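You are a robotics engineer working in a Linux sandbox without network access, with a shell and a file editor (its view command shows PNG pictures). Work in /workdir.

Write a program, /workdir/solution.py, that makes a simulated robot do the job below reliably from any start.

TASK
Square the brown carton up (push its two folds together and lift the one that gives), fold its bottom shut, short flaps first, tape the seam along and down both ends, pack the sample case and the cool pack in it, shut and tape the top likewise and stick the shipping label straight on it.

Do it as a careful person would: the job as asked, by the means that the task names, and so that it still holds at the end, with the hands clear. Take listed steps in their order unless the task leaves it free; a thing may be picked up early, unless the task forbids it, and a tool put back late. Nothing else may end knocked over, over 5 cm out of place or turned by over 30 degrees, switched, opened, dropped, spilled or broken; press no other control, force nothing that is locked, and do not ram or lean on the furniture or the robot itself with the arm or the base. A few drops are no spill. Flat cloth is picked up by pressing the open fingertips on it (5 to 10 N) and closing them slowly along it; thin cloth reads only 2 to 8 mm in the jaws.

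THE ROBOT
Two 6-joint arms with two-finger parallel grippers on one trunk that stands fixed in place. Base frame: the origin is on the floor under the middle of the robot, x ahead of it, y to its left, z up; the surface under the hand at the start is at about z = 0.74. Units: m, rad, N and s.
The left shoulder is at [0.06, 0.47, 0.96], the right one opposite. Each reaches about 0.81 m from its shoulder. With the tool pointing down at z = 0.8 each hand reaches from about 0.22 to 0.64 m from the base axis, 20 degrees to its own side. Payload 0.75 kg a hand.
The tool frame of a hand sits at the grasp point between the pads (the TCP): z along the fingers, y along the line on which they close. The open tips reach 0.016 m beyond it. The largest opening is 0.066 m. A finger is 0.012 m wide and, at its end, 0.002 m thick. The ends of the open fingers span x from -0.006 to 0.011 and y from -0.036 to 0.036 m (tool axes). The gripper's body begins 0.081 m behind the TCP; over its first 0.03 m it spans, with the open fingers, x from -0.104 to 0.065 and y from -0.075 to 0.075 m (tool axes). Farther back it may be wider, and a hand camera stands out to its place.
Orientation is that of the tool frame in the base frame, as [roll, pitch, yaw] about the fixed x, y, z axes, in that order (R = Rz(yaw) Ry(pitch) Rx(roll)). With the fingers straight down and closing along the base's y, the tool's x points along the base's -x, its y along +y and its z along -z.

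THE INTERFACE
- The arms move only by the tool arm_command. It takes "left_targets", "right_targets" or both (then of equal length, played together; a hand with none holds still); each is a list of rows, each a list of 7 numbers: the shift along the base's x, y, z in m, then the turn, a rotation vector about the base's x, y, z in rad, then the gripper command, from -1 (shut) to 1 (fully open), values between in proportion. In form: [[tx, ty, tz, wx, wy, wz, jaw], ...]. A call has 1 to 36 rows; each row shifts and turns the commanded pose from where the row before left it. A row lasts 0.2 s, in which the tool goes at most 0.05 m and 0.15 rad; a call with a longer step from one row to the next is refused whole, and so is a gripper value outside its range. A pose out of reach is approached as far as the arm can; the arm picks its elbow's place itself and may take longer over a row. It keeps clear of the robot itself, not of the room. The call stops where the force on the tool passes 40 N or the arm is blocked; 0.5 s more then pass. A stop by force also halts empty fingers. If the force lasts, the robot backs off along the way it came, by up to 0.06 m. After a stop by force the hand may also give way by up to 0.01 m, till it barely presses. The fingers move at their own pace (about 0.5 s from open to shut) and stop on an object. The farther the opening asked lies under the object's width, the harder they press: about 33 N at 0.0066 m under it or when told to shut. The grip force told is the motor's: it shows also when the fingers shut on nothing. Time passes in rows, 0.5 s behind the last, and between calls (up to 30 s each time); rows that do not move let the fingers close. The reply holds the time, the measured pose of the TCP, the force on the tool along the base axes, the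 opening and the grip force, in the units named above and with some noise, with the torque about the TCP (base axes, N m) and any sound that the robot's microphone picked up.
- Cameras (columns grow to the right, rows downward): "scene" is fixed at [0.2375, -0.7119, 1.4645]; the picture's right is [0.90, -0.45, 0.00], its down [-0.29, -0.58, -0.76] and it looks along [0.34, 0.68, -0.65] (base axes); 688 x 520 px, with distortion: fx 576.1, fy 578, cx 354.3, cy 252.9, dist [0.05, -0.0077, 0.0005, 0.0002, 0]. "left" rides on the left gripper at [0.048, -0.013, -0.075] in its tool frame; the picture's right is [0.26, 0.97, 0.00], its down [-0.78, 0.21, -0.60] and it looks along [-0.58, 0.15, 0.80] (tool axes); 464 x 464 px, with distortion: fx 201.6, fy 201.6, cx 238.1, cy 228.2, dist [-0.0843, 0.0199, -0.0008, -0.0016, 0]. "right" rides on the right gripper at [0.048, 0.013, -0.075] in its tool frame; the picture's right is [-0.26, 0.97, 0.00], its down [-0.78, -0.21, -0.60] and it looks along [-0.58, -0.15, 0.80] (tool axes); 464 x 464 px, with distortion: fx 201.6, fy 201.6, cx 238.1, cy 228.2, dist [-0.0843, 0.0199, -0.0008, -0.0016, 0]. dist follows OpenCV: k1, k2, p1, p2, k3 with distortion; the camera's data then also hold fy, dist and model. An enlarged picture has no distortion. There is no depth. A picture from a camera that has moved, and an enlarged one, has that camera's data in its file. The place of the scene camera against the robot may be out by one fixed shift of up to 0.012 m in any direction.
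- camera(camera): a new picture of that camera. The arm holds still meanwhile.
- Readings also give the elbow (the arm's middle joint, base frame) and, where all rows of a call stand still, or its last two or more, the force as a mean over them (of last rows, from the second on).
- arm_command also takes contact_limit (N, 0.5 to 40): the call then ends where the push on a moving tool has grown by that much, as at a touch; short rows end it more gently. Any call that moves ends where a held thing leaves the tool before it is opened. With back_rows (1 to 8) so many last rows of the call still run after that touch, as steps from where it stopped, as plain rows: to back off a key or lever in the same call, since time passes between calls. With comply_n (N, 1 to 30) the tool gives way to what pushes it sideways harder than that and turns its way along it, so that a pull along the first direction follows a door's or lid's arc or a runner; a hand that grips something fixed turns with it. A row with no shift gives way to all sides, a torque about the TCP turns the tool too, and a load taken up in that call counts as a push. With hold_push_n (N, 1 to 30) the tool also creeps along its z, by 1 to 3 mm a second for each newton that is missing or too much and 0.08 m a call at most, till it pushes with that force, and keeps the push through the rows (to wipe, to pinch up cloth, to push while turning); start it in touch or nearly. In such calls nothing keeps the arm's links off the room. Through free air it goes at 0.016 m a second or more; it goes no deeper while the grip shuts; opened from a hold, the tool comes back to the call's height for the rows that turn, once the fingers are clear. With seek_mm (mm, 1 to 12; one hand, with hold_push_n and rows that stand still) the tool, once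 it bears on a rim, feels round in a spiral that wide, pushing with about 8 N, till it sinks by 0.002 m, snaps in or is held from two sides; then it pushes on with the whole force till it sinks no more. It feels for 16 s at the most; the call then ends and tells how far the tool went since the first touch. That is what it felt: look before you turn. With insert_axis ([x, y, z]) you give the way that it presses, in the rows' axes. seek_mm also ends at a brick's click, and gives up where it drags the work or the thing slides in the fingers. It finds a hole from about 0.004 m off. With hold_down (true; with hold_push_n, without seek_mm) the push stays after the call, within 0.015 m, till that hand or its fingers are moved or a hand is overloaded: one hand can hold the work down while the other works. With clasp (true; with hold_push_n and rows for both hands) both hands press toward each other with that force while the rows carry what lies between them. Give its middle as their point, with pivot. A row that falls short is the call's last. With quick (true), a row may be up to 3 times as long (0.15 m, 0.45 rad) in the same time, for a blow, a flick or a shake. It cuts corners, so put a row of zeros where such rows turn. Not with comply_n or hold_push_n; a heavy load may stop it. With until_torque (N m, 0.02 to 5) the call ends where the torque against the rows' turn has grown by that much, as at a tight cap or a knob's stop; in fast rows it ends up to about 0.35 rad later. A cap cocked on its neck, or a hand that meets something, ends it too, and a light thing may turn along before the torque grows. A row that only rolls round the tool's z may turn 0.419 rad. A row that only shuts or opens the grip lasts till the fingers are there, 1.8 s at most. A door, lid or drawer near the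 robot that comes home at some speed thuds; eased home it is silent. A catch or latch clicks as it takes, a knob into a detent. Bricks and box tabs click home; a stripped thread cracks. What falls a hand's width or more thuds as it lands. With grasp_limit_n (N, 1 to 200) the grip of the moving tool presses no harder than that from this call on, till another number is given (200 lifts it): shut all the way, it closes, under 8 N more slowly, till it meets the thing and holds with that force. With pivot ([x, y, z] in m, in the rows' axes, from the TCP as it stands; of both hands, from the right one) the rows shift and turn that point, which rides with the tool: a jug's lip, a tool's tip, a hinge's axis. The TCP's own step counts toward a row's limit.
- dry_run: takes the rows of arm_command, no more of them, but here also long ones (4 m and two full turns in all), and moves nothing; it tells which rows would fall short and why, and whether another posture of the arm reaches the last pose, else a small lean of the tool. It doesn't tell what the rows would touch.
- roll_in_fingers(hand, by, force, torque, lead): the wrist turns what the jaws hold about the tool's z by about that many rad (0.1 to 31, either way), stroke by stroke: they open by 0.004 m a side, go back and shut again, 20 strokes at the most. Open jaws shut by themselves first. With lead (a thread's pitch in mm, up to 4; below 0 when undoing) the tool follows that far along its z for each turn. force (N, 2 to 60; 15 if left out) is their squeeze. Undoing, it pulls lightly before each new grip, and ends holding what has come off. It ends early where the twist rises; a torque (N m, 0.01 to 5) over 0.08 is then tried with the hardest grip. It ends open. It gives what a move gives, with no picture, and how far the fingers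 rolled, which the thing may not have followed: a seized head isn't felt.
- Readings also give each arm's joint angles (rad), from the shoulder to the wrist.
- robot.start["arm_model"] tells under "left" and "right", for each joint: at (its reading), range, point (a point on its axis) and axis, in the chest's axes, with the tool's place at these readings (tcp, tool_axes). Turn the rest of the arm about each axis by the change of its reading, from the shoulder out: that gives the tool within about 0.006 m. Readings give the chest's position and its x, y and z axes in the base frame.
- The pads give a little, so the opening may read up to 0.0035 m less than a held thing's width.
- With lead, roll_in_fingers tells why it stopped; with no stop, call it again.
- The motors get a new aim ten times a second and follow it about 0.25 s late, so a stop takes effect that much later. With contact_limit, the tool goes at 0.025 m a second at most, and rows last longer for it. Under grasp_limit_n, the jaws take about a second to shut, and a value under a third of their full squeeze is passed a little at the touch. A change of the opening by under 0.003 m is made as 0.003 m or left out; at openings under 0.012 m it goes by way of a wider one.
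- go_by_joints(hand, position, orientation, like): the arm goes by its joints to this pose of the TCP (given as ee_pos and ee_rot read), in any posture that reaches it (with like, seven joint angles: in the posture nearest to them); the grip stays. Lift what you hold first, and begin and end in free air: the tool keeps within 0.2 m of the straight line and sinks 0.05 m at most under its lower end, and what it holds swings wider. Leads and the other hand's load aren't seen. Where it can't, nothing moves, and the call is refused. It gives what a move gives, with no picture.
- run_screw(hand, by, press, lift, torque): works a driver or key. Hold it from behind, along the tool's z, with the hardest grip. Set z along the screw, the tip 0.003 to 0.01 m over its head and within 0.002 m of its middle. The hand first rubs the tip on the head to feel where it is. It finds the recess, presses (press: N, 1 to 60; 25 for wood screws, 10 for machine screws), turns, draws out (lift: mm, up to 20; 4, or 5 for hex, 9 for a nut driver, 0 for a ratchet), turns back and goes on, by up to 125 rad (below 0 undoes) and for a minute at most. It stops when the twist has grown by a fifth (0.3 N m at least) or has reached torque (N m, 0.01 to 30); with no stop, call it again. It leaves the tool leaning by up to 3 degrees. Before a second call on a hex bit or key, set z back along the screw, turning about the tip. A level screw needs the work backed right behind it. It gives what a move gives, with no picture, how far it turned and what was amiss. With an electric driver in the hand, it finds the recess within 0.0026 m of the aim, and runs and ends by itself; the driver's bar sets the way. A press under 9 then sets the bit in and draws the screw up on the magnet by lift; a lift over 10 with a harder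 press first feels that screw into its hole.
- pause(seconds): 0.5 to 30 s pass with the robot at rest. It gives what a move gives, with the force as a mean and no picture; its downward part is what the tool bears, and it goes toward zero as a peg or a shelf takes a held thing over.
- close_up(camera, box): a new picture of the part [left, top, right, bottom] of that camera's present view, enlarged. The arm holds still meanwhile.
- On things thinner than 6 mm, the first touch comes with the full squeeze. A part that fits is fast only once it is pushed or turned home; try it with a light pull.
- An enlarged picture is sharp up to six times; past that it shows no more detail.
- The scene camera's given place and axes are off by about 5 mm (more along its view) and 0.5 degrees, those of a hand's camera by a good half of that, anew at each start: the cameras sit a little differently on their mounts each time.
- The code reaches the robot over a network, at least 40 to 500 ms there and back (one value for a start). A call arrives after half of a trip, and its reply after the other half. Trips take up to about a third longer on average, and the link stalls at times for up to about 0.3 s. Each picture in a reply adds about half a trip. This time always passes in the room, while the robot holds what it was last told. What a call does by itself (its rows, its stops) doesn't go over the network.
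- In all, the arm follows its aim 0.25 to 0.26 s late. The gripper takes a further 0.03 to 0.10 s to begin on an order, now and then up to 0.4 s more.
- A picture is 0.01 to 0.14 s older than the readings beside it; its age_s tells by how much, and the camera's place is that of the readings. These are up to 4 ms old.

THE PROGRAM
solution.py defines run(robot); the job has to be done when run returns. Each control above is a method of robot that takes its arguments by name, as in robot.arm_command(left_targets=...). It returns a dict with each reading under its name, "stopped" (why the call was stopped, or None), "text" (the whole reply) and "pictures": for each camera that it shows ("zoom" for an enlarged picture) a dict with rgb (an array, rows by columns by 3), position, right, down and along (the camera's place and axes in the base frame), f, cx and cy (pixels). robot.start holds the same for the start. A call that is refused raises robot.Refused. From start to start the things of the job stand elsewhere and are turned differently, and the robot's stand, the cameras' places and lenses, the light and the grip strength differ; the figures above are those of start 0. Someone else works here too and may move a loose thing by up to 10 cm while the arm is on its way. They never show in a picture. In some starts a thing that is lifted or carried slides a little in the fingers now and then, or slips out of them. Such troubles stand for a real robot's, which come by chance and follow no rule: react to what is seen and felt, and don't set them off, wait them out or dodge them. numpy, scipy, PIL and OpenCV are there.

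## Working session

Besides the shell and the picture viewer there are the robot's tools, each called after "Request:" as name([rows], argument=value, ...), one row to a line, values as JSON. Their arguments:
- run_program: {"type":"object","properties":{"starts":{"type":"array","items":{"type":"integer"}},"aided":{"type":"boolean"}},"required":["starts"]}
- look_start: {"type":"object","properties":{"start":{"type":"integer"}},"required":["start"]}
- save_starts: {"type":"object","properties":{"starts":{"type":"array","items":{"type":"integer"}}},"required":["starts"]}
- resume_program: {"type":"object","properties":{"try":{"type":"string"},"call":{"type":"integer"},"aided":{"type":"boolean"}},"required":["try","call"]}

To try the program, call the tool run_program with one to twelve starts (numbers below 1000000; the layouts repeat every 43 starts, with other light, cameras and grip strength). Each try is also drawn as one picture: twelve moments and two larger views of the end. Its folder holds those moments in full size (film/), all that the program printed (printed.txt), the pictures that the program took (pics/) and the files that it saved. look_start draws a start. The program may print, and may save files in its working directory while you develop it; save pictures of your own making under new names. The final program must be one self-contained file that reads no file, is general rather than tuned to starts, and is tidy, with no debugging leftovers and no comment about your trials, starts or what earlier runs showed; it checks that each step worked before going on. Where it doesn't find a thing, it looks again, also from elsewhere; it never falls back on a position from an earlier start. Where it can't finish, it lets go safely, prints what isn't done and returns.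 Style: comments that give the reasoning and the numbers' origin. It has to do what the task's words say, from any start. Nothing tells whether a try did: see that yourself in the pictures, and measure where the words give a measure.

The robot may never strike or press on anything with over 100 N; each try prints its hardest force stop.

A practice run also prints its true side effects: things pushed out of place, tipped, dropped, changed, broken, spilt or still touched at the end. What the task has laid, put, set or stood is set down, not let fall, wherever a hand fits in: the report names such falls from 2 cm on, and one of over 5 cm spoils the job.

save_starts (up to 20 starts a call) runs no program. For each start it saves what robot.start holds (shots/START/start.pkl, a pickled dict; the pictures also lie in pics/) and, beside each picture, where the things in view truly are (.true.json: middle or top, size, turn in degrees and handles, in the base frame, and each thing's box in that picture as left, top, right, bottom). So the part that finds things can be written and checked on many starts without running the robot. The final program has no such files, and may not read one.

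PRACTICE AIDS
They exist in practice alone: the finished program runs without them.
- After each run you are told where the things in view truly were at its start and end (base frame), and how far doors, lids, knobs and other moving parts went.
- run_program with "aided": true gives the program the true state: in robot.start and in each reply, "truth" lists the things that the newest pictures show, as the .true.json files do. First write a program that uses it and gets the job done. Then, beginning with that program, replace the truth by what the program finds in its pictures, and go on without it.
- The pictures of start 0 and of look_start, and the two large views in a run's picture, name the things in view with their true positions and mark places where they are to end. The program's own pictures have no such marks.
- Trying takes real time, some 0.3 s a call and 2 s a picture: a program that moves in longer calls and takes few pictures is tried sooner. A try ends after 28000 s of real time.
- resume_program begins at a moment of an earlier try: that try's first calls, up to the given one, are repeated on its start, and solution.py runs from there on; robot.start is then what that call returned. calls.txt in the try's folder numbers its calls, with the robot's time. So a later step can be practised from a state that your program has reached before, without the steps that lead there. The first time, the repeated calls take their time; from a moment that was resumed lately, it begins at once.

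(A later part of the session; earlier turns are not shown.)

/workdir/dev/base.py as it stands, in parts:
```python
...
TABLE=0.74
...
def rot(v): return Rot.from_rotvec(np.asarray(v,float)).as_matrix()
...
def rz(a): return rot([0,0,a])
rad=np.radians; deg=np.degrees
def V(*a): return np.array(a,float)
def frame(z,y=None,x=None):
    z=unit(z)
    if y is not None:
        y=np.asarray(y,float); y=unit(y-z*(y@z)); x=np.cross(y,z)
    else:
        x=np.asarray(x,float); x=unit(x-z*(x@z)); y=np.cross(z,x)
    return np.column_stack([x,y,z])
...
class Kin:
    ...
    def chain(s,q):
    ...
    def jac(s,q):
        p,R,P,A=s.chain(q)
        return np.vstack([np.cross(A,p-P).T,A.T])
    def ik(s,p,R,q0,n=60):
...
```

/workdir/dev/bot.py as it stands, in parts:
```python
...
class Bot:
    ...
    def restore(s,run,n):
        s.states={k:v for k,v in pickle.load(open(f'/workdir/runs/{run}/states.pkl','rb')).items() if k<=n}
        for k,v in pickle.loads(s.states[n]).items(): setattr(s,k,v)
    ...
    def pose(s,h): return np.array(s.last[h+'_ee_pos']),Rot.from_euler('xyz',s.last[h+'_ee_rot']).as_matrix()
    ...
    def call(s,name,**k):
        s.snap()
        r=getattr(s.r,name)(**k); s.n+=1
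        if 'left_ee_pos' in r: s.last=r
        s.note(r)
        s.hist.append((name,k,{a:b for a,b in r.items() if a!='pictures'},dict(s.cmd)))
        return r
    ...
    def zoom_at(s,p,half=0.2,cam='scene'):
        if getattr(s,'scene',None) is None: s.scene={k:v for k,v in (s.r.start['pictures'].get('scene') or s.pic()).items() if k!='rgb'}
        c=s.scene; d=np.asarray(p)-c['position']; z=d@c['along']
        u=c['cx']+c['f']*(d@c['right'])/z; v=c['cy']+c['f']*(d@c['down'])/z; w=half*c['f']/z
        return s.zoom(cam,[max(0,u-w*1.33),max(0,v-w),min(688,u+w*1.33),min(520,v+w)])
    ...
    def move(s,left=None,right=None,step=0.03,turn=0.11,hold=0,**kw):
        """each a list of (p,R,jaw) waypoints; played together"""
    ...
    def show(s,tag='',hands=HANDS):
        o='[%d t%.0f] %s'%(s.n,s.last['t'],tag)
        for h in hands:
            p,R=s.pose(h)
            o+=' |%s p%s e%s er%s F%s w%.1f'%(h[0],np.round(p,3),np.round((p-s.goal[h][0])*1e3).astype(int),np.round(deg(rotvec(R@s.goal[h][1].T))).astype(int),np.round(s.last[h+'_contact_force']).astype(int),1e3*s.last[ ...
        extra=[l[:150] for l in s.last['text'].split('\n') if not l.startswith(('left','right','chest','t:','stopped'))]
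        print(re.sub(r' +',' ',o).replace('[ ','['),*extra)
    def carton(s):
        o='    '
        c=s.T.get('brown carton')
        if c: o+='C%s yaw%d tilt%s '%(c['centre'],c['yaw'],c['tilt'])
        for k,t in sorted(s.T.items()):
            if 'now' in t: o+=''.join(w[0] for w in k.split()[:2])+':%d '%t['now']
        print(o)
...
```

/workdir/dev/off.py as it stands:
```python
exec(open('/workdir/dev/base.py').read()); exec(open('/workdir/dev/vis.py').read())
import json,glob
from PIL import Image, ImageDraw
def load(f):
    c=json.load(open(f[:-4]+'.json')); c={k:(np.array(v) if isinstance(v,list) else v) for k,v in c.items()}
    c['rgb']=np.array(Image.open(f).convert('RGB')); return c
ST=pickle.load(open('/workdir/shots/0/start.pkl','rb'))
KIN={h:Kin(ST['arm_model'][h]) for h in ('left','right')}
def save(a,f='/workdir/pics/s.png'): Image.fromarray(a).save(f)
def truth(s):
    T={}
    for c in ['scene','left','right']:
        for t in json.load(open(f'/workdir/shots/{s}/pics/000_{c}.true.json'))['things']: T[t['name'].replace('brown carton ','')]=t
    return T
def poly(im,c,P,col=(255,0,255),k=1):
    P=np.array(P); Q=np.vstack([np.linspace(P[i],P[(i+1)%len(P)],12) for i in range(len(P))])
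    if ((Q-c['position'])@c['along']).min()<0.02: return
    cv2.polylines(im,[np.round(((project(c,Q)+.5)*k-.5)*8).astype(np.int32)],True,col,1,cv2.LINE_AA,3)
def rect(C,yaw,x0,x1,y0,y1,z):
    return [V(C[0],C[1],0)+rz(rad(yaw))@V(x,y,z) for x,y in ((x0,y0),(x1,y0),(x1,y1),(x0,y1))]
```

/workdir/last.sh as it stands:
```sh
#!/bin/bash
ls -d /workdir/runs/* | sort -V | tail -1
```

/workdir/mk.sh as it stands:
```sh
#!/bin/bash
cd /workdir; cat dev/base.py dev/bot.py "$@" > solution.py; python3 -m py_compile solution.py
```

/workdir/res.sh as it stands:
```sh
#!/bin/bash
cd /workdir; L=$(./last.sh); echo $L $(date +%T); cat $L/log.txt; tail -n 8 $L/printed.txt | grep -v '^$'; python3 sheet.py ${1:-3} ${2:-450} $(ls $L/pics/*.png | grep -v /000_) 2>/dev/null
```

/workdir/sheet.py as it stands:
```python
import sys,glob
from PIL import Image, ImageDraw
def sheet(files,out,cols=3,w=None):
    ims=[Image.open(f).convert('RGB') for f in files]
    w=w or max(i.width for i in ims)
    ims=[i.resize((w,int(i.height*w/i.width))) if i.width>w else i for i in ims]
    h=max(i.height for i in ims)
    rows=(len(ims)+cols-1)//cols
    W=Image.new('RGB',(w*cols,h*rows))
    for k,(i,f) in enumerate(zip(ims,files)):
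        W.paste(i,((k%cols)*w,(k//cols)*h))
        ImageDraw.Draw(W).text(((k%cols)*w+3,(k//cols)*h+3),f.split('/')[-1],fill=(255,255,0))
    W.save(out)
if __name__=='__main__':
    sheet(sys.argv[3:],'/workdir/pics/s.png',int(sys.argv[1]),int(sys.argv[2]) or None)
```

```bash
cd /workdir && ./res.sh 4 330 | grep -v STOP | sed 's/er\[[^]]*\]//g;s/ bb:.*bw:/ bw:/; s/ f[bt]:.*//'
```

```text
/workdir/runs/021_start24 07:06:10
0.2168033617060494 0.1482030407442062 -0.02271539824501537 0.015243288910096298
[12 t37] |l p[0.372 0.002 0.767] e[5 -2 3]  F[-2 4 1] w0.0 |r p[0.368 -0.219 0.919] e[1 0 4]  F[1 -1 -2] w65.9
    C[0.369, -0.117, 0.752] yaw-92 tilt4 bw:95
[13 t52] |l p[0.371 0.001 0.767] e[4 -4 2]  F[0 3 0] w0.0 |r p[0.368 -0.219 0.921] e[1 1 5]  F[0 0 0] w65.9
    C[0.369, -0.118, 0.753] yaw-91 tilt3 bw:95
[14 t68] |l p[0.371 0.001 0.766] e[4 -4 2]  F[0 1 -1] w0.0 |r p[0.368 -0.219 0.922] e[1 1 6]  F[1 -1 0] w65.9
    C[0.369, -0.118, 0.753] yaw-91 tilt3 bw:95
[15 t69] |l p[0.368 0.015 0.756] e[1 -1 -1]  F[3 -5 0] w0.0 |r p[0.368 -0.219 0.922] e[1 1 6]  F[0 -1 -1] w65.9
    C[0.37, -0.104, 0.748] yaw-89 tilt3 bw:105
[16 t70] |l p[0.37 0.029 0.756] e[3 2 -1]  F[4 -4 -6] w0.0 |r p[0.368 -0.219 0.922] e[1 1 7]  F[1 1 -1] w65.9
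    C[0.37, -0.089, 0.75] yaw-90 tilt3 bw:112
[17 t72] |l p[0.37 0.04 0.758] e[3 1 0]  F[5 -4 -4] w0.0 |r p[0.368 -0.218 0.922] e[1 1 7]  F[1 -1 0] w65.9
    C[0.37, -0.083, 0.742] yaw-89 tilt0 bw:141
[18 t73] |l p[0.368 0.051 0.758] e[1 1 0]  F[4 -5 -4] w0.0 |r p[0.368 -0.218 0.922] e[1 1 7]  F[0 -1 -1] w65.9
    C[0.37, -0.083, 0.742] yaw-89 tilt0 bw:141
[19 t74] |l p[0.37 0.062 0.759] e[3 1 0]  F[4 -4 -4] w0.0 |r p[0.368 -0.218 0.922] e[1 2 7]  F[1 1 -2] w65.9
    C[0.37, -0.083, 0.742] yaw-89 tilt0 bw:141
[20 t75] |l p[0.37 0.074 0.76 ] e[3 1 1]  F[3 -4 -5] w0.0 |r p[0.368 -0.218 0.922] e[1 2 7]  F[0 0 -2] w65.9
    C[0.37, -0.083, 0.742] yaw-89 tilt0 bw:141
[21 t76] |l p[0.369 0.084 0.76 ] e[2 0 1]  F[4 -3 -3] w0.0 |r p[0.368 -0.218 0.922] e[1 2 7]  F[1 0 0] w65.9
    C[0.37, -0.083, 0.742] yaw-89 tilt0 bw:141
[22 t78] back |l p[0.369 0.085 0.76 ] e[2 1 1]  F[4 -4 -4] w0.0 |r p[0.369 -0.262 0.941] e[2 -1 4]  F[5 3 -1] w65.9
    C[0.37, -0.083, 0.742] yaw-89 tilt0 bw:141
    C[0.37, -0.083, 0.742] yaw-89 tilt0 bw:141
    C[0.37, -0.083, 0.742] yaw-89 tilt0 bw:141ls: cannot access '/workdir/runs/021_start24/pics/*.png': No such file or directory
```

```bash
cd /workdir
cat > dev/e8.py <<'EOF'
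def main(b):
    b.restore('017_start24',11)
    C=V(.367,-.028,TABLE); Rc=rz(rad(-90))
    P=lambda x,y,z: C+Rc@V(x,y,z)
    def L(x,z,t,F=(0,0)):
        t=rad(t); R=Rc@frame([np.sin(t),0,-np.cos(t)],y=[0,1,0]); return (P(x,0,z)-0.016*R[:,2],R,-1,Rc@V(F[0],0,F[1]))
    def Rr(x,z,F=(0,0),t=22):
        t=rad(t); R=Rc@frame([-np.sin(t),0,-np.cos(t)],x=[0,-1,0]); return (P(x,0,z)-0.016*R[:,2]-.033*(Rc@V(np.cos(t),0,-np.sin(t))),R,1,Rc@V(F[0],0,F[1]))
    def loc(h,w): return Rc.T@(b.pose(h)[0]-w[0])
    x,_,z=loc('right',Rr(0,0)); xl,_,zl=loc('left',L(0,0,40)); W=.145
    b.move(left=L(xl+.022,.016,54,(3,0)),right=Rr(x,z-.002,(-2,-6)),step=.005); b.show('96'); b.carton(); b.zoom_at(P(.1,0,.05))
    x,_,z=loc('right',Rr(0,0)); t0=rad(180-b.T['back wall']['now']+b.T['brown carton']['tilt']*-1)
    def at(th,down=0):
        th=rad(th); return Rr(x+W*(np.cos(th)-np.cos(t0)),z-.002+W*(np.sin(th)-np.sin(t0)),(-2,-down*np.sin(th)))
    b.move(left=[L(xl-.02,.016,54),L(-.12,.12,45),L(-.3,.25,20)],right=[at(100,8),at(105,8)],step=.01); b.show('left off'); b.carton()
    for ths in ([110,120],[130,140],[150,160]):
        b.move(right=[at(t,5) for t in ths],step=0.01); b.show(str(ths[-1])); b.zoom_at(P(.1,0,.05)); b.carton()
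    b.call('pause',seconds=8); b.carton()
    for ths in ([150,140],[130,120],[110,100],[90,80]):
        b.move(right=[(at(t)[0]+V(0,0,.003),)+at(t)[1:3] for t in ths],step=0.01); b.show(str(ths[-1])); b.carton()
    b.move(right=[Rr(.3,.15),Rr(.3,.25)],step=0.01); b.show('back'); b.zoom_at(P(.1,0,.05)); b.carton()
    for i in range(1): b.call('pause',seconds=15); b.carton()
EOF
./mk.sh dev/e8.py
```

```text
(no output)
```

Request:
resume_program(try="017_start24", call=11, aided=true)

```text
start 24: the program ran to its end; ended at 74 s after 18 calls; force stops 1, the hardest at 40 N; side effects: none; picture: runs/022_start24/film.png
truly, at the start (base frame, m): brown carton middle [0.367, -0.028, 0.742], turned -90.0 degrees; sample case middle [0.414, 0.22, 0.771], turned -90.0 degrees; brown carton inside top [0.322, -0.028, 0.816], turned -90.0 degrees; cool pack middle [0.31, 0.22, 0.761], turned -90.0 degrees; shipping label middle [0.536, 0.19, 0.815], turned -90.0 degrees; brown carton left wall middle [0.367, 0.005, 0.748], turned to 2.0 degrees (shut 90.0, open 0.0); brown carton left bottom flap middle [0.283, 0.005, 0.748], turned to 0.0 degrees (shut 90.0, open 0.0); brown carton front bottom flap middle [0.279, -0.028, 0.742], turned to 0.0 degrees (shut 90.0, open 0.0); brown carton back wall middle [0.367, -0.173, 0.751], turned to 178.0 degrees (shut 90.0, open 0.0); brown carton left top flap middle [0.451, 0.005, 0.748], turned to 0.0 degrees (shut 90.0, open 0.0); brown carton back bottom flap middle [0.279, -0.173, 0.751], turned to 0.0 degrees (shut 90.0, open 0.0); brown carton front top flap middle [0.455, -0.028, 0.742], turned to 0.0 degrees (shut 90.0, open 0.0); brown carton back top flap middle [0.455, -0.173, 0.751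], turned to 0.0 degrees (shut 90.0, open 0.0); cold goods tray middle [0.362, 0.22, 0.748], turned -90.0 degrees; label feeder middle [0.562, 0.19, 0.777], turned -90.0 degrees; red tape gun middle [0.407, -0.4, 0.769], turned 0.0 degrees
truly, at the end (base frame, m): brown carton middle [0.367, -0.231, 0.742], turned -86.0 degrees; sample case middle [0.414, 0.22, 0.771], turned -90.0 degrees; cool pack middle [0.31, 0.22, 0.761], turned -90.0 degrees; shipping label middle [0.536, 0.19, 0.815], turned -90.0 degrees; brown carton back wall middle [0.367, -0.225, 0.89], turned to 87.8 degrees (shut 90.0, open 0.0); brown carton back bottom flap middle [0.279, -0.231, 0.89], turned to 0.0 degrees (shut 90.0, open 0.0); brown carton back top flap middle [0.454, -0.219, 0.89], turned to 0.0 degrees (shut 90.0, open 0.0); brown carton right wall middle [0.374, -0.335, 0.816], turned to 92.2 degrees (shut 90.0, open 0.0); brown carton right bottom flap middle [0.29, -0.34, 0.816], turned to 0.0 degrees (shut 90.0, open 0.0); brown carton right top flap middle [0.457, -0.329, 0.816], turned to 0.0 degrees (shut 90.0, open 0.0); cold goods tray middle [0.362, 0.22, 0.748], turned -90.0 degrees; brown carton left wall middle [0.36, -0.121, 0.816], turned to 92.2 degrees (shut 90.0, open 0.0); red tape gun middle [0.407, -0.4, 0.769], turned 0.0 degrees; brown carton left bottom flap middle [0.276, -0.127, 0.816], turned to -0.0 degrees (shut 90.0, open 0.0); brown carton left top flap middle [0.443, -0.116, 0.816], turned to -0.0 degrees (shut 90.0, open 0.0); brown carton front bottom flap middle [0.28, -0.237, 0.742], turned to 0.4 degrees (shut 90.0, open 0.0)
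truly, parts that move: brown carton left wall turns from 90 (shut) to 0 (open) degrees: 2 at the start, 2 to 135 on the way, 92.2 at the end; brown carton left bottom flap turns from 90 (shut) to 0 (open) degrees: 0 at the start, 0 to 0 on the way, -0 at the end; brown carton front bottom flap turns from 90 (shut) to 0 (open) degrees: 0 at the start, 0 to 0.4 on the way, 0.4 at the end; brown carton back wall turns from 90 (shut) to 0 (open) degrees: 178 at the start, 45 to 178 on the way, 87.8 at the end; brown carton left top flap turns from 90 (shut) to 0 (open) degrees: 0 at the start, 0 to 0 on the way, -0 at the end; brown carton back bottom flap turns from 90 (shut) to 0 (open) degrees: 0 at the start, 0 to 0 on the way, 0 at the end; brown carton front top flap turns from 90 (shut) to 0 (open) degrees: 0 at the start, 0 to 0.3 on the way, 0.3 at the end; brown carton back top flap turns from 90 (shut) to 0 (open) degrees: 0 at the start, 0 to 0 on the way, 0 at the end
```

```bash
cd /workdir && ./res.sh 3 400 | grep -v STOP | sed 's/er\[[^]]*\]//g;s/ bb:.*bw:/ bw:/; s/ f[bt]:.*//; s/|l[^|]*//'
```

```text
/workdir/runs/022_start24 07:08:25
[12 t23] 96 |r p[0.369 -0.221 0.917] e[2 -1 3]  F[4 -2 9] w65.9
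    C[0.37, -0.131, 0.753] yaw-92 tilt6 bw:88
[15 t32] left off |r p[0.37 -0.17 0.913] e[3 3 3]  F[-1 -1 6] w65.6
    C[0.368, -0.129, 0.742] yaw-91 tilt0 bw:74
[16 t34] 120 |r p[0.365 -0.135 0.899] e[-2 2 3]  F[-4 -3 4] w65.8
    C[0.368, -0.129, 0.742] yaw-91 tilt0 bw:59
[18 t36] 140 |r p[0.372 -0.098 0.877] e[5 1 13]  F[-6 -9 17] w65.9
    C[0.372, -0.121, 0.742] yaw-91 tilt0 bw:45
[20 t38] 160 |r p[0.38 -0.076 0.878] e[0 0 0]  F[-1 1 2] w65.4 stops so far: 1, the hardest at 40 N
    C[0.379, -0.096, 0.742] yaw-91 tilt0 bw:45
    C[0.379, -0.096, 0.742] yaw-91 tilt0 bw:45
[23 t48] 140 |r p[0.368 -0.094 0.878] e[1 5 11]  F[4 5 1] w65.8 stops so far: 1, the hardest at 40 N
    C[0.369, -0.114, 0.742] yaw-87 tilt0 bw:45
[24 t50] 120 |r p[0.37 -0.137 0.907] e[2 1 8]  F[5 5 -1] w65.9 stops so far: 1, the hardest at 40 N
    C[0.369, -0.128, 0.745] yaw-87 tilt2 bw:62
[25 t52] 100 |r p[0.37 -0.183 0.926] e[3 1 10]  F[5 3 -1] w65.9 stops so far: 1, the hardest at 40 N
    C[0.369, -0.176, 0.755] yaw-87 tilt7 bw:67
[26 t54] 80 |r p[0.369 -0.233 0.925] e[2 2 9]  F[5 3 0] w65.9 stops so far: 1, the hardest at 40 N
    C[0.368, -0.222, 0.754] yaw-87 tilt7 bw:68
[27 t58] back |r p[0.37 -0.303 1.025] e[3 0 8]  F[0 0 -4] w65.9 stops so far: 1, the hardest at 40 N
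    C[0.367, -0.231, 0.742] yaw-86 tilt0 bw:87 lb:0 lt:0 lw:92 rb:0 rt:0 rw:92 
    C[0.367, -0.231, 0.742] yaw-86 tilt0 bw:87 lb:0 lt:0 lw:92 rb:0 rt:0 rw:92 
```

View /workdir/pics/s.png

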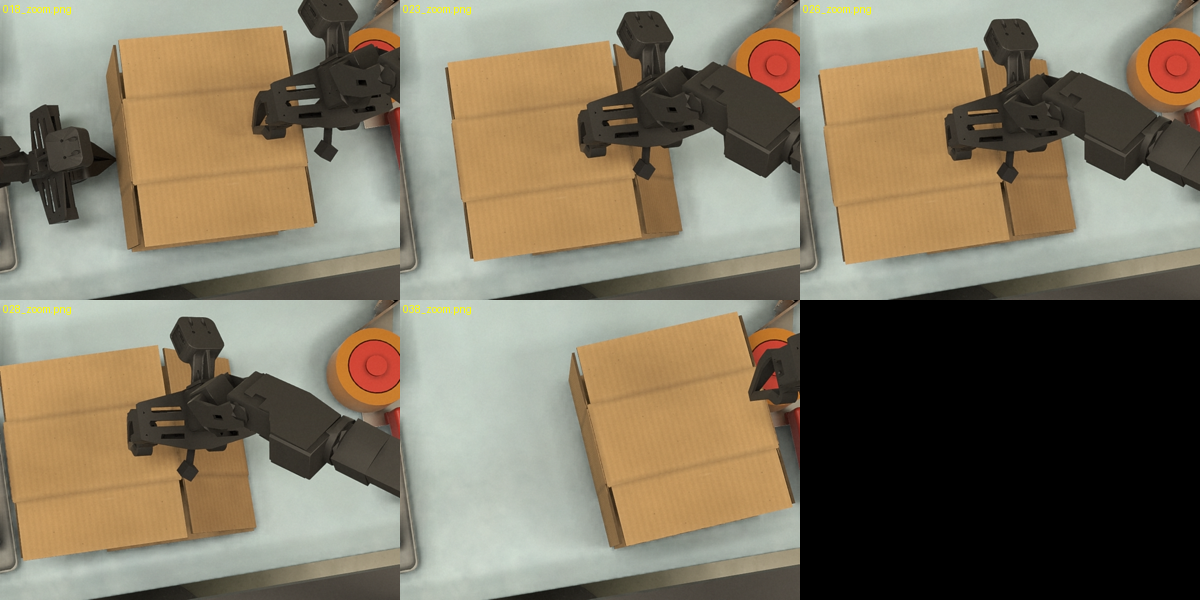

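```bash
cd /workdir
cat > dev/reach.py <<'EOF'
exec(open('/workdir/dev/off.py').read())
K=KIN['right']; print(K.rng.T); print(K.at); print(K.pt); print(K.ax)
def gunpose(C,yaw,s,z,lam,alpha=0):
    S=-rz(rad(yaw))[:,0]; Z=V(0,0,1); lam=rad(lam)
    u=-(np.sin(lam)*S+np.cos(lam)*Z); v=-np.cos(lam)*S+np.sin(lam)*Z; w=np.cross(u,v)
    p=V(C[0],C[1],TABLE)+S*s+Z*z-.1835*u+.0335*v
    a=rad(alpha); return p,frame(-w*np.cos(a)+u*np.sin(a),x=-u)
def ev(C,yaw,h,alpha=0):
    path=[(-.125,h-.05,-10),(-.125,h+.012,-10),(-.05,h+.012,0),(.05,h+.012,25),(.121,h+.012,45),(.121,h-.055,55),(.121,h-.055,25)]
    best=None
    for q4 in (-1.5,1.5):
      for q3 in (-1.5,0,1.5):
        q=V(.6,0,1,q3,q4,0); o=[];Q=[]
        for s,z,l in path:
            p,R=gunpose(C,yaw,s,z,l,alpha); q,e=K.ik(p,R,q,150); Q.append(q); W=p-.2*R[:,2]; o.append((e,np.linalg.norm(W-V(.06,-.47,.96))))
        Q=np.array(Q); o=np.array(o); sc=o[:,0].max()*100+np.abs(np.diff(Q,axis=0)).max()
        if best is None or sc<best[0]: best=(sc,Q,o)
    return best
for yaw in (20,0,-20,-40,-60):
  for C in ((.40,-.05),(.43,-.12),(.38,-.15)):
    for h in (.177,.108):
        sc,Q,o=ev(C,yaw,h); print(yaw,C,h,'err%.3f'%o[:,0].max(),'reach',o[:,1].min().round(2),o[:,1].max().round(2),'q3',Q[:,3].round(1),'q4',Q[:,4].round(1))
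EOF
python3 dev/reach.py
```

```text
[[-3.0543 -1.8151  0.0349 -3.0543 -1.8326 -3.0543]
 [ 3.0543  1.2217  3.1067  3.0543  2.1991  3.0543]]
[1.088  0.4831 0.9596 0.0018 1.7155 1.0805]
[[ 0.06   -0.47    0.912 ]
 [ 0.06   -0.47    0.96  ]
 [ 0.1492 -0.2999  1.198 ]
 [ 0.2413 -0.1242  1.2235]
 [ 0.2873 -0.0363  1.2363]
 [ 0.2864 -0.0378  1.1316]]
[[ 0.      0.      1.    ]
 [-0.8857  0.4643  0.    ]
 [-0.8857  0.4643  0.    ]
 [ 0.4605  0.8784  0.1277]
 [-0.8858  0.4641  0.0017]
 [-0.0092 -0.014  -0.9999]]
20 (0.4, -0.05) 0.177 err0.061 reach 0.23 0.67 q3 [1.6 1.6 1.6 1.7 1.8 1.9 1.8] q4 [1.4 1.4 1.4 1.4 1.3 1.4 1.4]
20 (0.4, -0.05) 0.108 err0.156 reach 0.23 0.66 q3 [1.6 1.6 1.6 1.7 1.8 1.9 1.8] q4 [1.4 1.4 1.4 1.4 1.4 1.5 1.4]
20 (0.43, -0.12) 0.177 err0.093 reach 0.22 0.67 q3 [1.6 1.6 1.6 1.6 1.6 1.6 1.6] q4 [1.6 1.6 1.6 1.6 1.6 1.6 1.6]
20 (0.43, -0.12) 0.108 err0.151 reach 0.22 0.66 q3 [1.6 1.6 1.6 1.6 1.6 1.6 1.6] q4 [1.6 1.6 1.6 1.6 1.6 1.6 1.6]
20 (0.38, -0.15) 0.177 err0.013 reach 0.16 0.62 q3 [1.6 1.6 1.6 1.6 1.5 1.5 1.5] q4 [1.6 1.6 1.6 1.6 1.6 1.6 1.6]
20 (0.38, -0.15) 0.108 err0.000 reach 0.16 0.6 q3 [1.6 1.6 1.6 1.6 1.5 1.5 1.5] q4 [1.6 1.6 1.6 1.6 1.6 1.6 1.6]
0 (0.4, -0.05) 0.177 err0.000 reach 0.24 0.59 q3 [1.6 1.6 1.7 2.  2.4 2.7 2.3] q4 [1.2 1.2 1.1 0.9 0.8 1.1 1. ]
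0 (0.4, -0.05) 0.108 err0.000 reach 0.24 0.58 q3 [1.7 1.6 1.8 2.1 2.6 2.8 2.4] q4 [1.2 1.2 1.1 1.1 1.  1.3 1.2]
0 (0.43, -0.12) 0.177 err0.000 reach 0.19 0.6 q3 [1.6 1.6 1.7 1.8 2.1 2.4 2.1] q4 [1.3 1.3 1.3 1.1 1.  1.2 1.2]
0 (0.43, -0.12) 0.108 err0.000 reach 0.19 0.58 q3 [1.6 1.6 1.7 1.9 2.3 2.5 2.2] q4 [1.3 1.3 1.3 1.2 1.2 1.5 1.3]
0 (0.38, -0.15) 0.177 err0.000 reach 0.14 0.54 q3 [1.7 1.6 1.7 1.8 2.2 2.6 2.1] q4 [1.4 1.3 1.3 1.2 0.9 1.2 1.1]
0 (0.38, -0.15) 0.108 err0.000 reach 0.14 0.53 q3 [1.7 1.7 1.7 1.9 2.4 2.6 2.2] q4 [1.4 1.4 1.3 1.2 1.1 1.6 1.3]
-20 (0.4, -0.05) 0.177 err0.098 reach 0.32 0.5 q3 [1.9 1.8 2.  2.7 3.1 3.1 3.1] q4 [1.  0.9 0.8 0.6 0.7 1.  0.8]
-20 (0.4, -0.05) 0.108 err0.095 reach 0.31 0.49 q3 [2.  2.  2.2 2.8 3.1 3.1 3.1] q4 [1.  1.  0.9 0.8 0.9 1.2 1. ]
-20 (0.43, -0.12) 0.177 err0.051 reach 0.26 0.51 q3 [1.8 1.7 1.9 2.4 3.1 3.1 2.8] q4 [1.1 1.  1.  0.7 0.7 1.  0.8]
-20 (0.43, -0.12) 0.108 err0.051 reach 0.26 0.5 q3 [1.9 1.8 2.  2.5 3.1 3.1 2.9] q4 [1.1 1.1 1.  0.9 0.9 1.3 1.1]
-20 (0.38, -0.15) 0.177 err0.108 reach 0.22 0.46 q3 [1.9 1.8 1.9 2.4 3.1 3.1 3. ] q4 [1.2 1.1 1.  0.7 0.7 1.1 0.8]
-20 (0.38, -0.15) 0.108 err0.105 reach 0.21 0.44 q3 [1.9 1.9 2.  2.6 3.1 3.1 3. ] q4 [1.2 1.2 1.1 0.9 1.  1.4 1.2]
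-40 (0.4, -0.05) 0.177 err0.207 reach 0.38 0.43 q3 [-3.1 -3.1 -3.1 -2.6 -2.2 -2.3 -2.4] q4 [0.9 0.8 0.6 0.6 0.8 0.9 0.8]
-40 (0.4, -0.05) 0.108 err0.156 reach 0.36 0.43 q3 [-0.6 -0.7 -0.3  0.4  0.8  0.8  0.6] q4 [-1.  -0.8 -0.7 -0.8 -0.9 -1.  -1. ]
-40 (0.43, -0.12) 0.177 err0.202 reach 0.34 0.42 q3 [2.2 2.1 2.4 3.1 3.1 3.1 3.1] q4 [0.9 0.8 0.7 0.6 0.9 1.1 0.9]
-40 (0.43, -0.12) 0.108 err0.194 reach 0.32 0.4 q3 [2.3 2.2 2.5 3.1 3.1 3.1 3.1] q4 [1.  0.9 0.8 0.8 1.  1.2 1.1]
-40 (0.38, -0.15) 0.177 err0.244 reach 0.29 0.37 q3 [2.2 2.1 2.4 3.1 3.1 3.1 3.1] q4 [1.  0.9 0.7 0.6 1.  1.2 1. ]
-40 (0.38, -0.15) 0.108 err0.237 reach 0.27 0.35 q3 [2.3 2.2 2.5 3.1 3.1 3.1 3.1] q4 [1.1 1.  0.9 0.9 1.2 1.4 1.2]
-60 (0.4, -0.05) 0.177 err0.017 reach 0.32 0.54 q3 [-3.1 -3.1 -2.5 -2.  -1.8 -1.8 -1.9] q4 [0.8 0.6 0.6 0.8 1.  1.  1. ]
-60 (0.4, -0.05) 0.108 err0.019 reach 0.3 0.54 q3 [-3.1 -3.1 -2.7 -2.1 -1.9 -1.9 -2. ] q4 [1.  0.8 0.8 0.9 1.  1.1 1. ]
-60 (0.43, -0.12) 0.177 err0.116 reach 0.31 0.47 q3 [-3.1 -3.1 -2.9 -2.1 -1.9 -2.  -2.1] q4 [0.8 0.6 0.5 0.8 0.9 1.  0.9]
-60 (0.43, -0.12) 0.108 err0.097 reach 0.3 0.47 q3 [-0.3 -0.3  0.2  0.8  1.1  1.1  0.9] q4 [-1.  -0.8 -0.8 -0.9 -1.  -1.1 -1. ]
-60 (0.38, -0.15) 0.177 err0.136 reach 0.26 0.44 q3 [-3.1 -3.1 -2.9 -2.1 -1.9 -2.  -2.1] q4 [0.9 0.7 0.6 0.9 1.  1.1 1.1]
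-60 (0.38, -0.15) 0.108 err0.102 reach 0.25 0.44 q3 [-0.3 -0.4  0.2  0.9  1.2  1.1  1. ] q4 [-1.1 -0.9 -0.8 -1.  -1.1 -1.2 -1.2]
```

```bash
cd /workdir && cat dev/fit2.py | head -60; for r in runs/00[5-9]* runs/01[0-2]*; do echo $r $(wc -l < $r/calls.txt) $(ls $r | tr '\n' ' '); done; python3 - <<'EOF'
exec(open('/workdir/dev/off.py').read())
for h in ('left','right'):
    p,R,P,A=KIN[h].chain(np.zeros(6)); print(h,p,'\n',R,'\n',P,'\n',A)
H=pickle.load(open('runs/017_start24/hist.pkl','rb')); print(H[2][2]['text']); print([k for k in H[2][2]])
EOF
```

```text
exec(open('/workdir/dev/off.py').read())
H=pickle.load(open('runs/010_start24/hist.pkl','rb'))
for i,(n,k,r,cmd) in enumerate(H):
    if n!='arm_command' or i<2 or (i>12 and i%3): continue
    T={t['name']:t for t in r['truth']}
    o=str(i)
    for h,nm in (('left','sample case'),('right','red tape gun')):
        p=np.array(r[h+'_ee_pos']); R=Rot.from_euler('xyz',r[h+'_ee_rot']).as_matrix()
        t=T.get(nm)
        if not t: continue
        o+=' | '+h[0]+str(np.round(R.T@(t['centre']-p)*1e3))+' tilt %d/%d'%(t['tilt'],deg(np.arccos(-R[2,2])))
        if 'handles' in t:
            u=R.T@(np.array(t['centre'])-t['handles'][0]); o+=str(np.round(R.T@(t['handles'][0]-p)*1e3))+' ang %.1f %.1f'%(deg(np.arctan2(u[1],-u[0])),deg(np.arctan2(u[2],-u[0])))+' q'+str(np.round(r['right_joint angles'],1))
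    print(o)
runs/005_start0 film film.png pics printed.txt solution.py
runs/006_start0 8 calls.txt film film.png log.txt pics printed.txt solution.py
runs/007_start1 8 calls.txt film film.png log.txt pics printed.txt solution.py
runs/008_start24 12 calls.txt film film.png hist.pkl log.txt pics printed.txt solution.py
runs/009_start24 30 calls.txt film film.png hist.pkl log.txt pics printed.txt solution.py
runs/010_start24 56 calls.txt film film.png hist.pkl log.txt pics printed.txt solution.py
runs/011_start24 24 calls.txt film film.png hist.pkl log.txt pics printed.txt solution.py
runs/012_start24 22 calls.txt film film.png hist.pkl log.txt pics printed.txt solution.py states.pkl
left [0.1195 0.47   1.7598] 
 [[ 1.      0.0008 -0.0009]
 [-0.0008  1.     -0.    ]
 [ 0.0009  0.      1.    ]] 
 [[0.06   0.47   0.912 ]
 [0.06   0.47   0.96  ]
 [0.1195 0.47   1.26  ]
 [0.1194 0.47   1.46  ]
 [0.1195 0.47   1.5601]
 [0.1195 0.47   1.6648]] 
 [[ 0.      0.     -1.    ]
 [-0.0001  1.      0.    ]
 [-0.0001  1.      0.    ]
 [ 0.0001  0.     -1.    ]
 [-0.0001  1.      0.    ]
 [ 0.0001  0.     -1.    ]]
right [ 0.1195 -0.47    1.7598] 
 [[ 1.     -0.0007 -0.0007]
 [ 0.0007  1.      0.    ]
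 [ 0.0007 -0.      1.    ]] 
 [[ 0.06   -0.47    0.912 ]
 [ 0.06   -0.47    0.96  ]
 [ 0.1195 -0.47    1.26  ]
 [ 0.1196 -0.47    1.46  ]
 [ 0.1196 -0.47    1.56  ]
 [ 0.1196 -0.47    1.6647]] 
 [[ 0.      0.      1.    ]
 [ 0.0001  1.      0.    ]
 [ 0.0001  1.     -0.    ]
 [ 0.0001  0.      1.    ]
 [ 0.0001  1.     -0.    ]
 [ 0.0001 -0.      1.    ]]
t: 6.0
left_ee_pos: [0.3668, 0.0967, 0.7734]
left_ee_rot: [-3.134, 0.349, 1.569]
left_contact_force: [-0.5, -0.5, 2.5]
left_wrist_torque: [0.07, 0.1, -0.08]
left_grip_width: 0.0
left_gripper_force: 25.5
left_joint angles: [0.78, 0.609, 0.0, 1.742, 0.459, 0.595, -1.15]
left_elbow: [0.2168, 0.3149, 1.1719]
right_ee_pos: [0.3649, -0.2698, 0.7864]
right_ee_rot: [2.76, -0.001, -3.138]
right_contact_force: [2.1, -0.1, 2.8]
right_wrist_torque: [-0.03, 0.1, 0.1]
right_grip_width: 0.0659
right_gripper_force: 0.1
right_joint angles: [0.391, 0.361, 0.0, 2.183, 0.705, 0.564, -0.211]
right_elbow: [0.2089, -0.4079, 1.2201]
left joints allow a turn about the tool's z of: [1.92, -4.189]
right joints allow a turn about the tool's z of: [3.142, -2.793]
chest position: [-0.0001, -0.0, 0.9601]
chest axes: [[1.0, 0.0, 0.0], [0.0, 1.0, 0.0], [0.0, 0.0, 1.0]]
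['stopped', 'text', 't', 'left_ee_pos', 'left_ee_rot', 'left_contact_force', 'left_wrist_torque', 'left_grip_width', 'left_gripper_force', 'left_joint angles', 'left_elbow', 'right_ee_pos', 'right_ee_rot', 'right_contact_force', 'right_wrist_torque', 'right_grip_width', 'right_gripper_force', 'right_joint angles', 'right_elbow', "left joints allow a turn about the tool's z of", "right joints allow a turn about the tool's z of", 'chest position', 'chest axes', 'truth']bash: runs/005_start0/calls.txt: No such file or directory
```

```bash
cd /workdir && cat > dev/fit3.py <<'EOF'
exec(open('/workdir/dev/off.py').read())
X=[];Y=[];G=[];tag=[]
for run in ['008','009','010','011','012','013','014','015','016','017']:
    H=pickle.load(open(glob.glob(f'runs/{run}*/hist.pkl')[0],'rb')); ok={'left':False,'right':False}; cmd={}
    for i,(n,k,r,c) in enumerate(H):
        if n=='go_by_joints':
            h=k['hand']; ok[h]=True; cmd[h]=(np.array(k['position']),Rot.from_euler('xyz',k['orientation']).as_matrix()); moved=[h]
        elif n=='arm_command':
            moved=[h for h in ok if h+'_targets' in k]
            for h in moved:
                if r['stopped'] or 'out of reach' in r['text'] or set(k)-{'left_targets','right_targets','contact_limit'}: ok[h]=False
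                if ok[h]:
                    for row in k[h+'_targets']: cmd[h]=(cmd[h][0]+row[:3],rot(row[3:6])@cmd[h][1])
        else: continue
        for h in moved:
            if not ok[h]: continue
            q=np.array(r[h+'_joint angles'])[J]; K=KIN[h]
            q,_=K.ik(np.array(r[h+'_ee_pos']),Rot.from_euler('xyz',r[h+'_ee_rot']).as_matrix(),q)
            qc,e=K.ik(*cmd[h],q)
            if e>1e-4 or abs(q[4])<.2: continue
            tau=K.jac(q).T@np.r_[r[h+'_contact_force'],r[h+'_wrist_torque']]
            p,R,P,A=K.chain(q); lever=lambda c:(np.cross(c-P,[0,0,-1.])*A).sum(1)
            X.append(tau);Y.append(qc-q);G.append([lever(P[4]+.08*R[:,2]),lever(P[2]),lever(P[4]),lever(P[4]-.05*R[:,0])]);tag.append((run,i,h))
X,Y,G=map(np.array,(X,Y,G)); print(len(X))
for j in range(6):
    for nm,A in (('tau',np.c_[X[:,j]]),('tau+g',np.c_[X[:,j],G[:,0,j]]),('tau+3g',np.c_[X[:,j],G[:,:,j]])):
        c=np.linalg.lstsq(A,Y[:,j],rcond=1e-3)[0]; print(j,nm,c,'rms %.4f of %.4f'%((A@c-Y[:,j]).std(),Y[:,j].std()),'tau med %.2f'%np.median(abs(X[:,j])))
EOF
python3 dev/fit3.py
```

```text
72
0 tau [-0.0001] rms 0.0031 of 0.0031 tau med 0.16
0 tau+g [-0.0001  0.    ] rms 0.0031 of 0.0031 tau med 0.16
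0 tau+3g [-0.0001  0.      0.      0.      0.    ] rms 0.0031 of 0.0031 tau med 0.16
1 tau [-0.0015] rms 0.0112 of 0.0114 tau med 0.42
1 tau+g [-0.0054 -0.0344] rms 0.0111 of 0.0114 tau med 0.42
1 tau+3g [ 0.0026  0.231   0.1708 -0.3851  0.0531] rms 0.0103 of 0.0114 tau med 0.42
2 tau [-0.0034] rms 0.0056 of 0.0083 tau med 1.47
2 tau+g [-0.0047 -0.0255] rms 0.0055 of 0.0083 tau med 1.47
2 tau+3g [-0.0043  0.1819  0.     -0.0788 -0.1159] rms 0.0052 of 0.0083 tau med 1.47
3 tau [-0.0093] rms 0.0043 of 0.0045 tau med 0.07
3 tau+g [-0.0143 -0.2655] rms 0.0034 of 0.0045 tau med 0.07
3 tau+3g [-0.0137 -0.2583  0.0002 -0.0004 -0.0133] rms 0.0034 of 0.0045 tau med 0.07
4 tau [0.0033] rms 0.0053 of 0.0058 tau med 0.85
4 tau+g [ 0.0031 -0.2384] rms 0.0051 of 0.0058 tau med 0.85
4 tau+3g [ 0.0029 -0.2345  0.013   0.      0.0804] rms 0.0050 of 0.0058 tau med 0.85
5 tau [-0.0515] rms 0.0055 of 0.0059 tau med 0.03
5 tau+g [-0.0515  0.    ] rms 0.0055 of 0.0059 tau med 0.03
5 tau+3g [-0.098   0.0004  0.0952 -0.      0.296 ] rms 0.0047 of 0.0059 tau med 0.03
```

```bash
cd /workdir && cat >> dev/fit3.py <<'EOF'
print()
for t,x,y in list(zip(tag,X,Y))[:0]: print(t,x.round(2),(y*1e3).round())
H=pickle.load(open('runs/010_start24/hist.pkl','rb'))
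for i,(n,k,r,c) in enumerate(H[:22]):
    if 'right_ee_pos' not in r: continue
    h='right'; K=KIN[h]; q=np.array(r[h+'_joint angles'])[J]
    q,_=K.ik(np.array(r[h+'_ee_pos']),Rot.from_euler('xyz',r[h+'_ee_rot']).as_matrix(),q)
    qc,e=K.ik(*c[h],q); Jm=K.jac(q); F=np.array(r[h+'_contact_force']); T=np.array(r[h+'_wrist_torque'])
    print(i,n[:5],((qc-q)*1e3).round(),(Jm[:3].T@F).round(2),(Jm[3:].T@T).round(2),F)
EOF
python3 dev/fit3.py | tail -n +20
```

```text
0 arm_c [ 15.   2.  16. -18. -23.  13.] [-0.08 -0.18 -1.46 -0.03 -0.85  0.  ] [-0.01  0.16  0.16  0.03  0.16  0.01] [4.2 0.7 1.2]
1 arm_c [  8.  33.  -1. -22. -22.  27.] [ 0.02 -1.07 -1.2   0.02 -0.27  0.  ] [ 0.05  0.15  0.15 -0.05  0.15 -0.05] [1.3 0.3 3. ]
2 arm_c [ 11.  25.   6. -34. -21.  42.] [ 0.03 -0.93 -0.71  0.02 -0.13 -0.  ] [ 0.04  0.09  0.09 -0.03  0.09 -0.04] [0.6 0.2 2.6]
5 arm_c [ 12.  24.   4. -34. -17.  42.] [-0.12 -2.41 -2.03 -0.02 -0.45  0.  ] [-0.03  0.33  0.33  0.13  0.34  0.04] [2.2 0.  6.4]
6 arm_c [ 10. -13.  -6. -16. -10.  14.] [ 0.08  2.5   2.26  0.02 -0.12  0.  ] [-0.01  0.11  0.11 -0.    0.11  0.01] [ 0.3  0.3 -8.1]
9 arm_c [  7.   3.  12. -51.   7.  52.] [ 0.76  0.78  0.47  0.21 -0.27 -0.  ] [-0.15  0.24  0.24  0.04  0.25 -0.04] [ 0.   1.9 -1.4]
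10 arm_c [  1. -18.  18. -30.   4.  35.] [ 0.19  1.9   0.93  0.23 -0.24 -0.  ] [ 0.14  0.05  0.05 -0.05 -0.09 -0.11] [ 3.8  2.  -3.4]
11 arm_c [  0. -17.  17. -35.  -2.  47.] [ 0.52  1.85  0.81  0.25 -0.38 -0.  ] [-0.1   0.23  0.23 -0.05  0.22 -0.11] [ 3.7  2.7 -3.2]
12 arm_c [-1. -3. -3. -8. -4.  6.] [-0.03  2.49  4.08  0.04  1.74  0.  ] [-0.05  0.11  0.11 -0.02  0.12  0.03] [-3.6 -0.8 -9.1]
13 arm_c [  5.  -5.  -5. -15.  -9.  10.] [0.03 2.03 3.38 0.05 1.49 0.  ] [-0.05  0.29  0.29 -0.01  0.29  0.04] [-3.6 -0.7 -7.3]
14 arm_c [  1. -12.   9. -16. -13.   9.] [-0.39  2.19  3.56  0.03  1.6   0.  ] [0.04 0.07 0.07 0.14 0.07 0.05] [-3.3 -1.9 -7.9]
15 arm_c [  3. -12.  30. -18. -38.  18.] [ 0.35  0.97  0.98  0.06  0.28 -0.  ] [-0.05 -0.02 -0.02 -0.3  -0.03 -0.1 ] [-0.3  0.8 -2.4]
16 arm_c [  1. -17.  34.  -7. -53.  11.] [ 0.41  1.03  0.29  0.12 -0.21  0.  ] [ 0.01  0.23  0.23 -0.29  0.21 -0.07] [ 2.3  1.4 -1.9]
17 arm_c [  9. -36.  37. -20. -58.  35.] [-0.32  1.77  0.03 -0.11 -0.62  0.  ] [ 0.03  0.19  0.19 -0.18  0.18 -0.07] [ 5.6  0.6 -3.2]
18 arm_c [ 10. -11.  -1. -18. -11.  18.] [ 0.31  2.52  3.62 -0.17  1.48 -0.  ] [-0.06  0.12  0.12 -0.19  0.11  0.01] [-4.3 -2.5 -7.7]
19 arm_c [ 13. -35.  19. -24. -13.  21.] [-0.33  1.7  -0.61 -0.13 -1.29  0.  ] [-0.02  0.1   0.1  -0.    0.1   0.03] [ 6.2  4.1 -1.3]
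20 arm_c [ 12. -40.  26. -26. -26.  15.] [-0.05  2.28  0.88 -0.07 -0.5   0.  ] [ 0.01  0.11  0.11 -0.08  0.11 -0.03] [ 3.5  2.4 -3.9]
21 arm_c [ 23. -24.  31. -39. -11.  50.] [-0.    1.08  0.09 -0.03 -0.58  0.  ] [ 0.11  0.12  0.12  0.05  0.08 -0.12] [ 3.2  2.3 -1.3]
```

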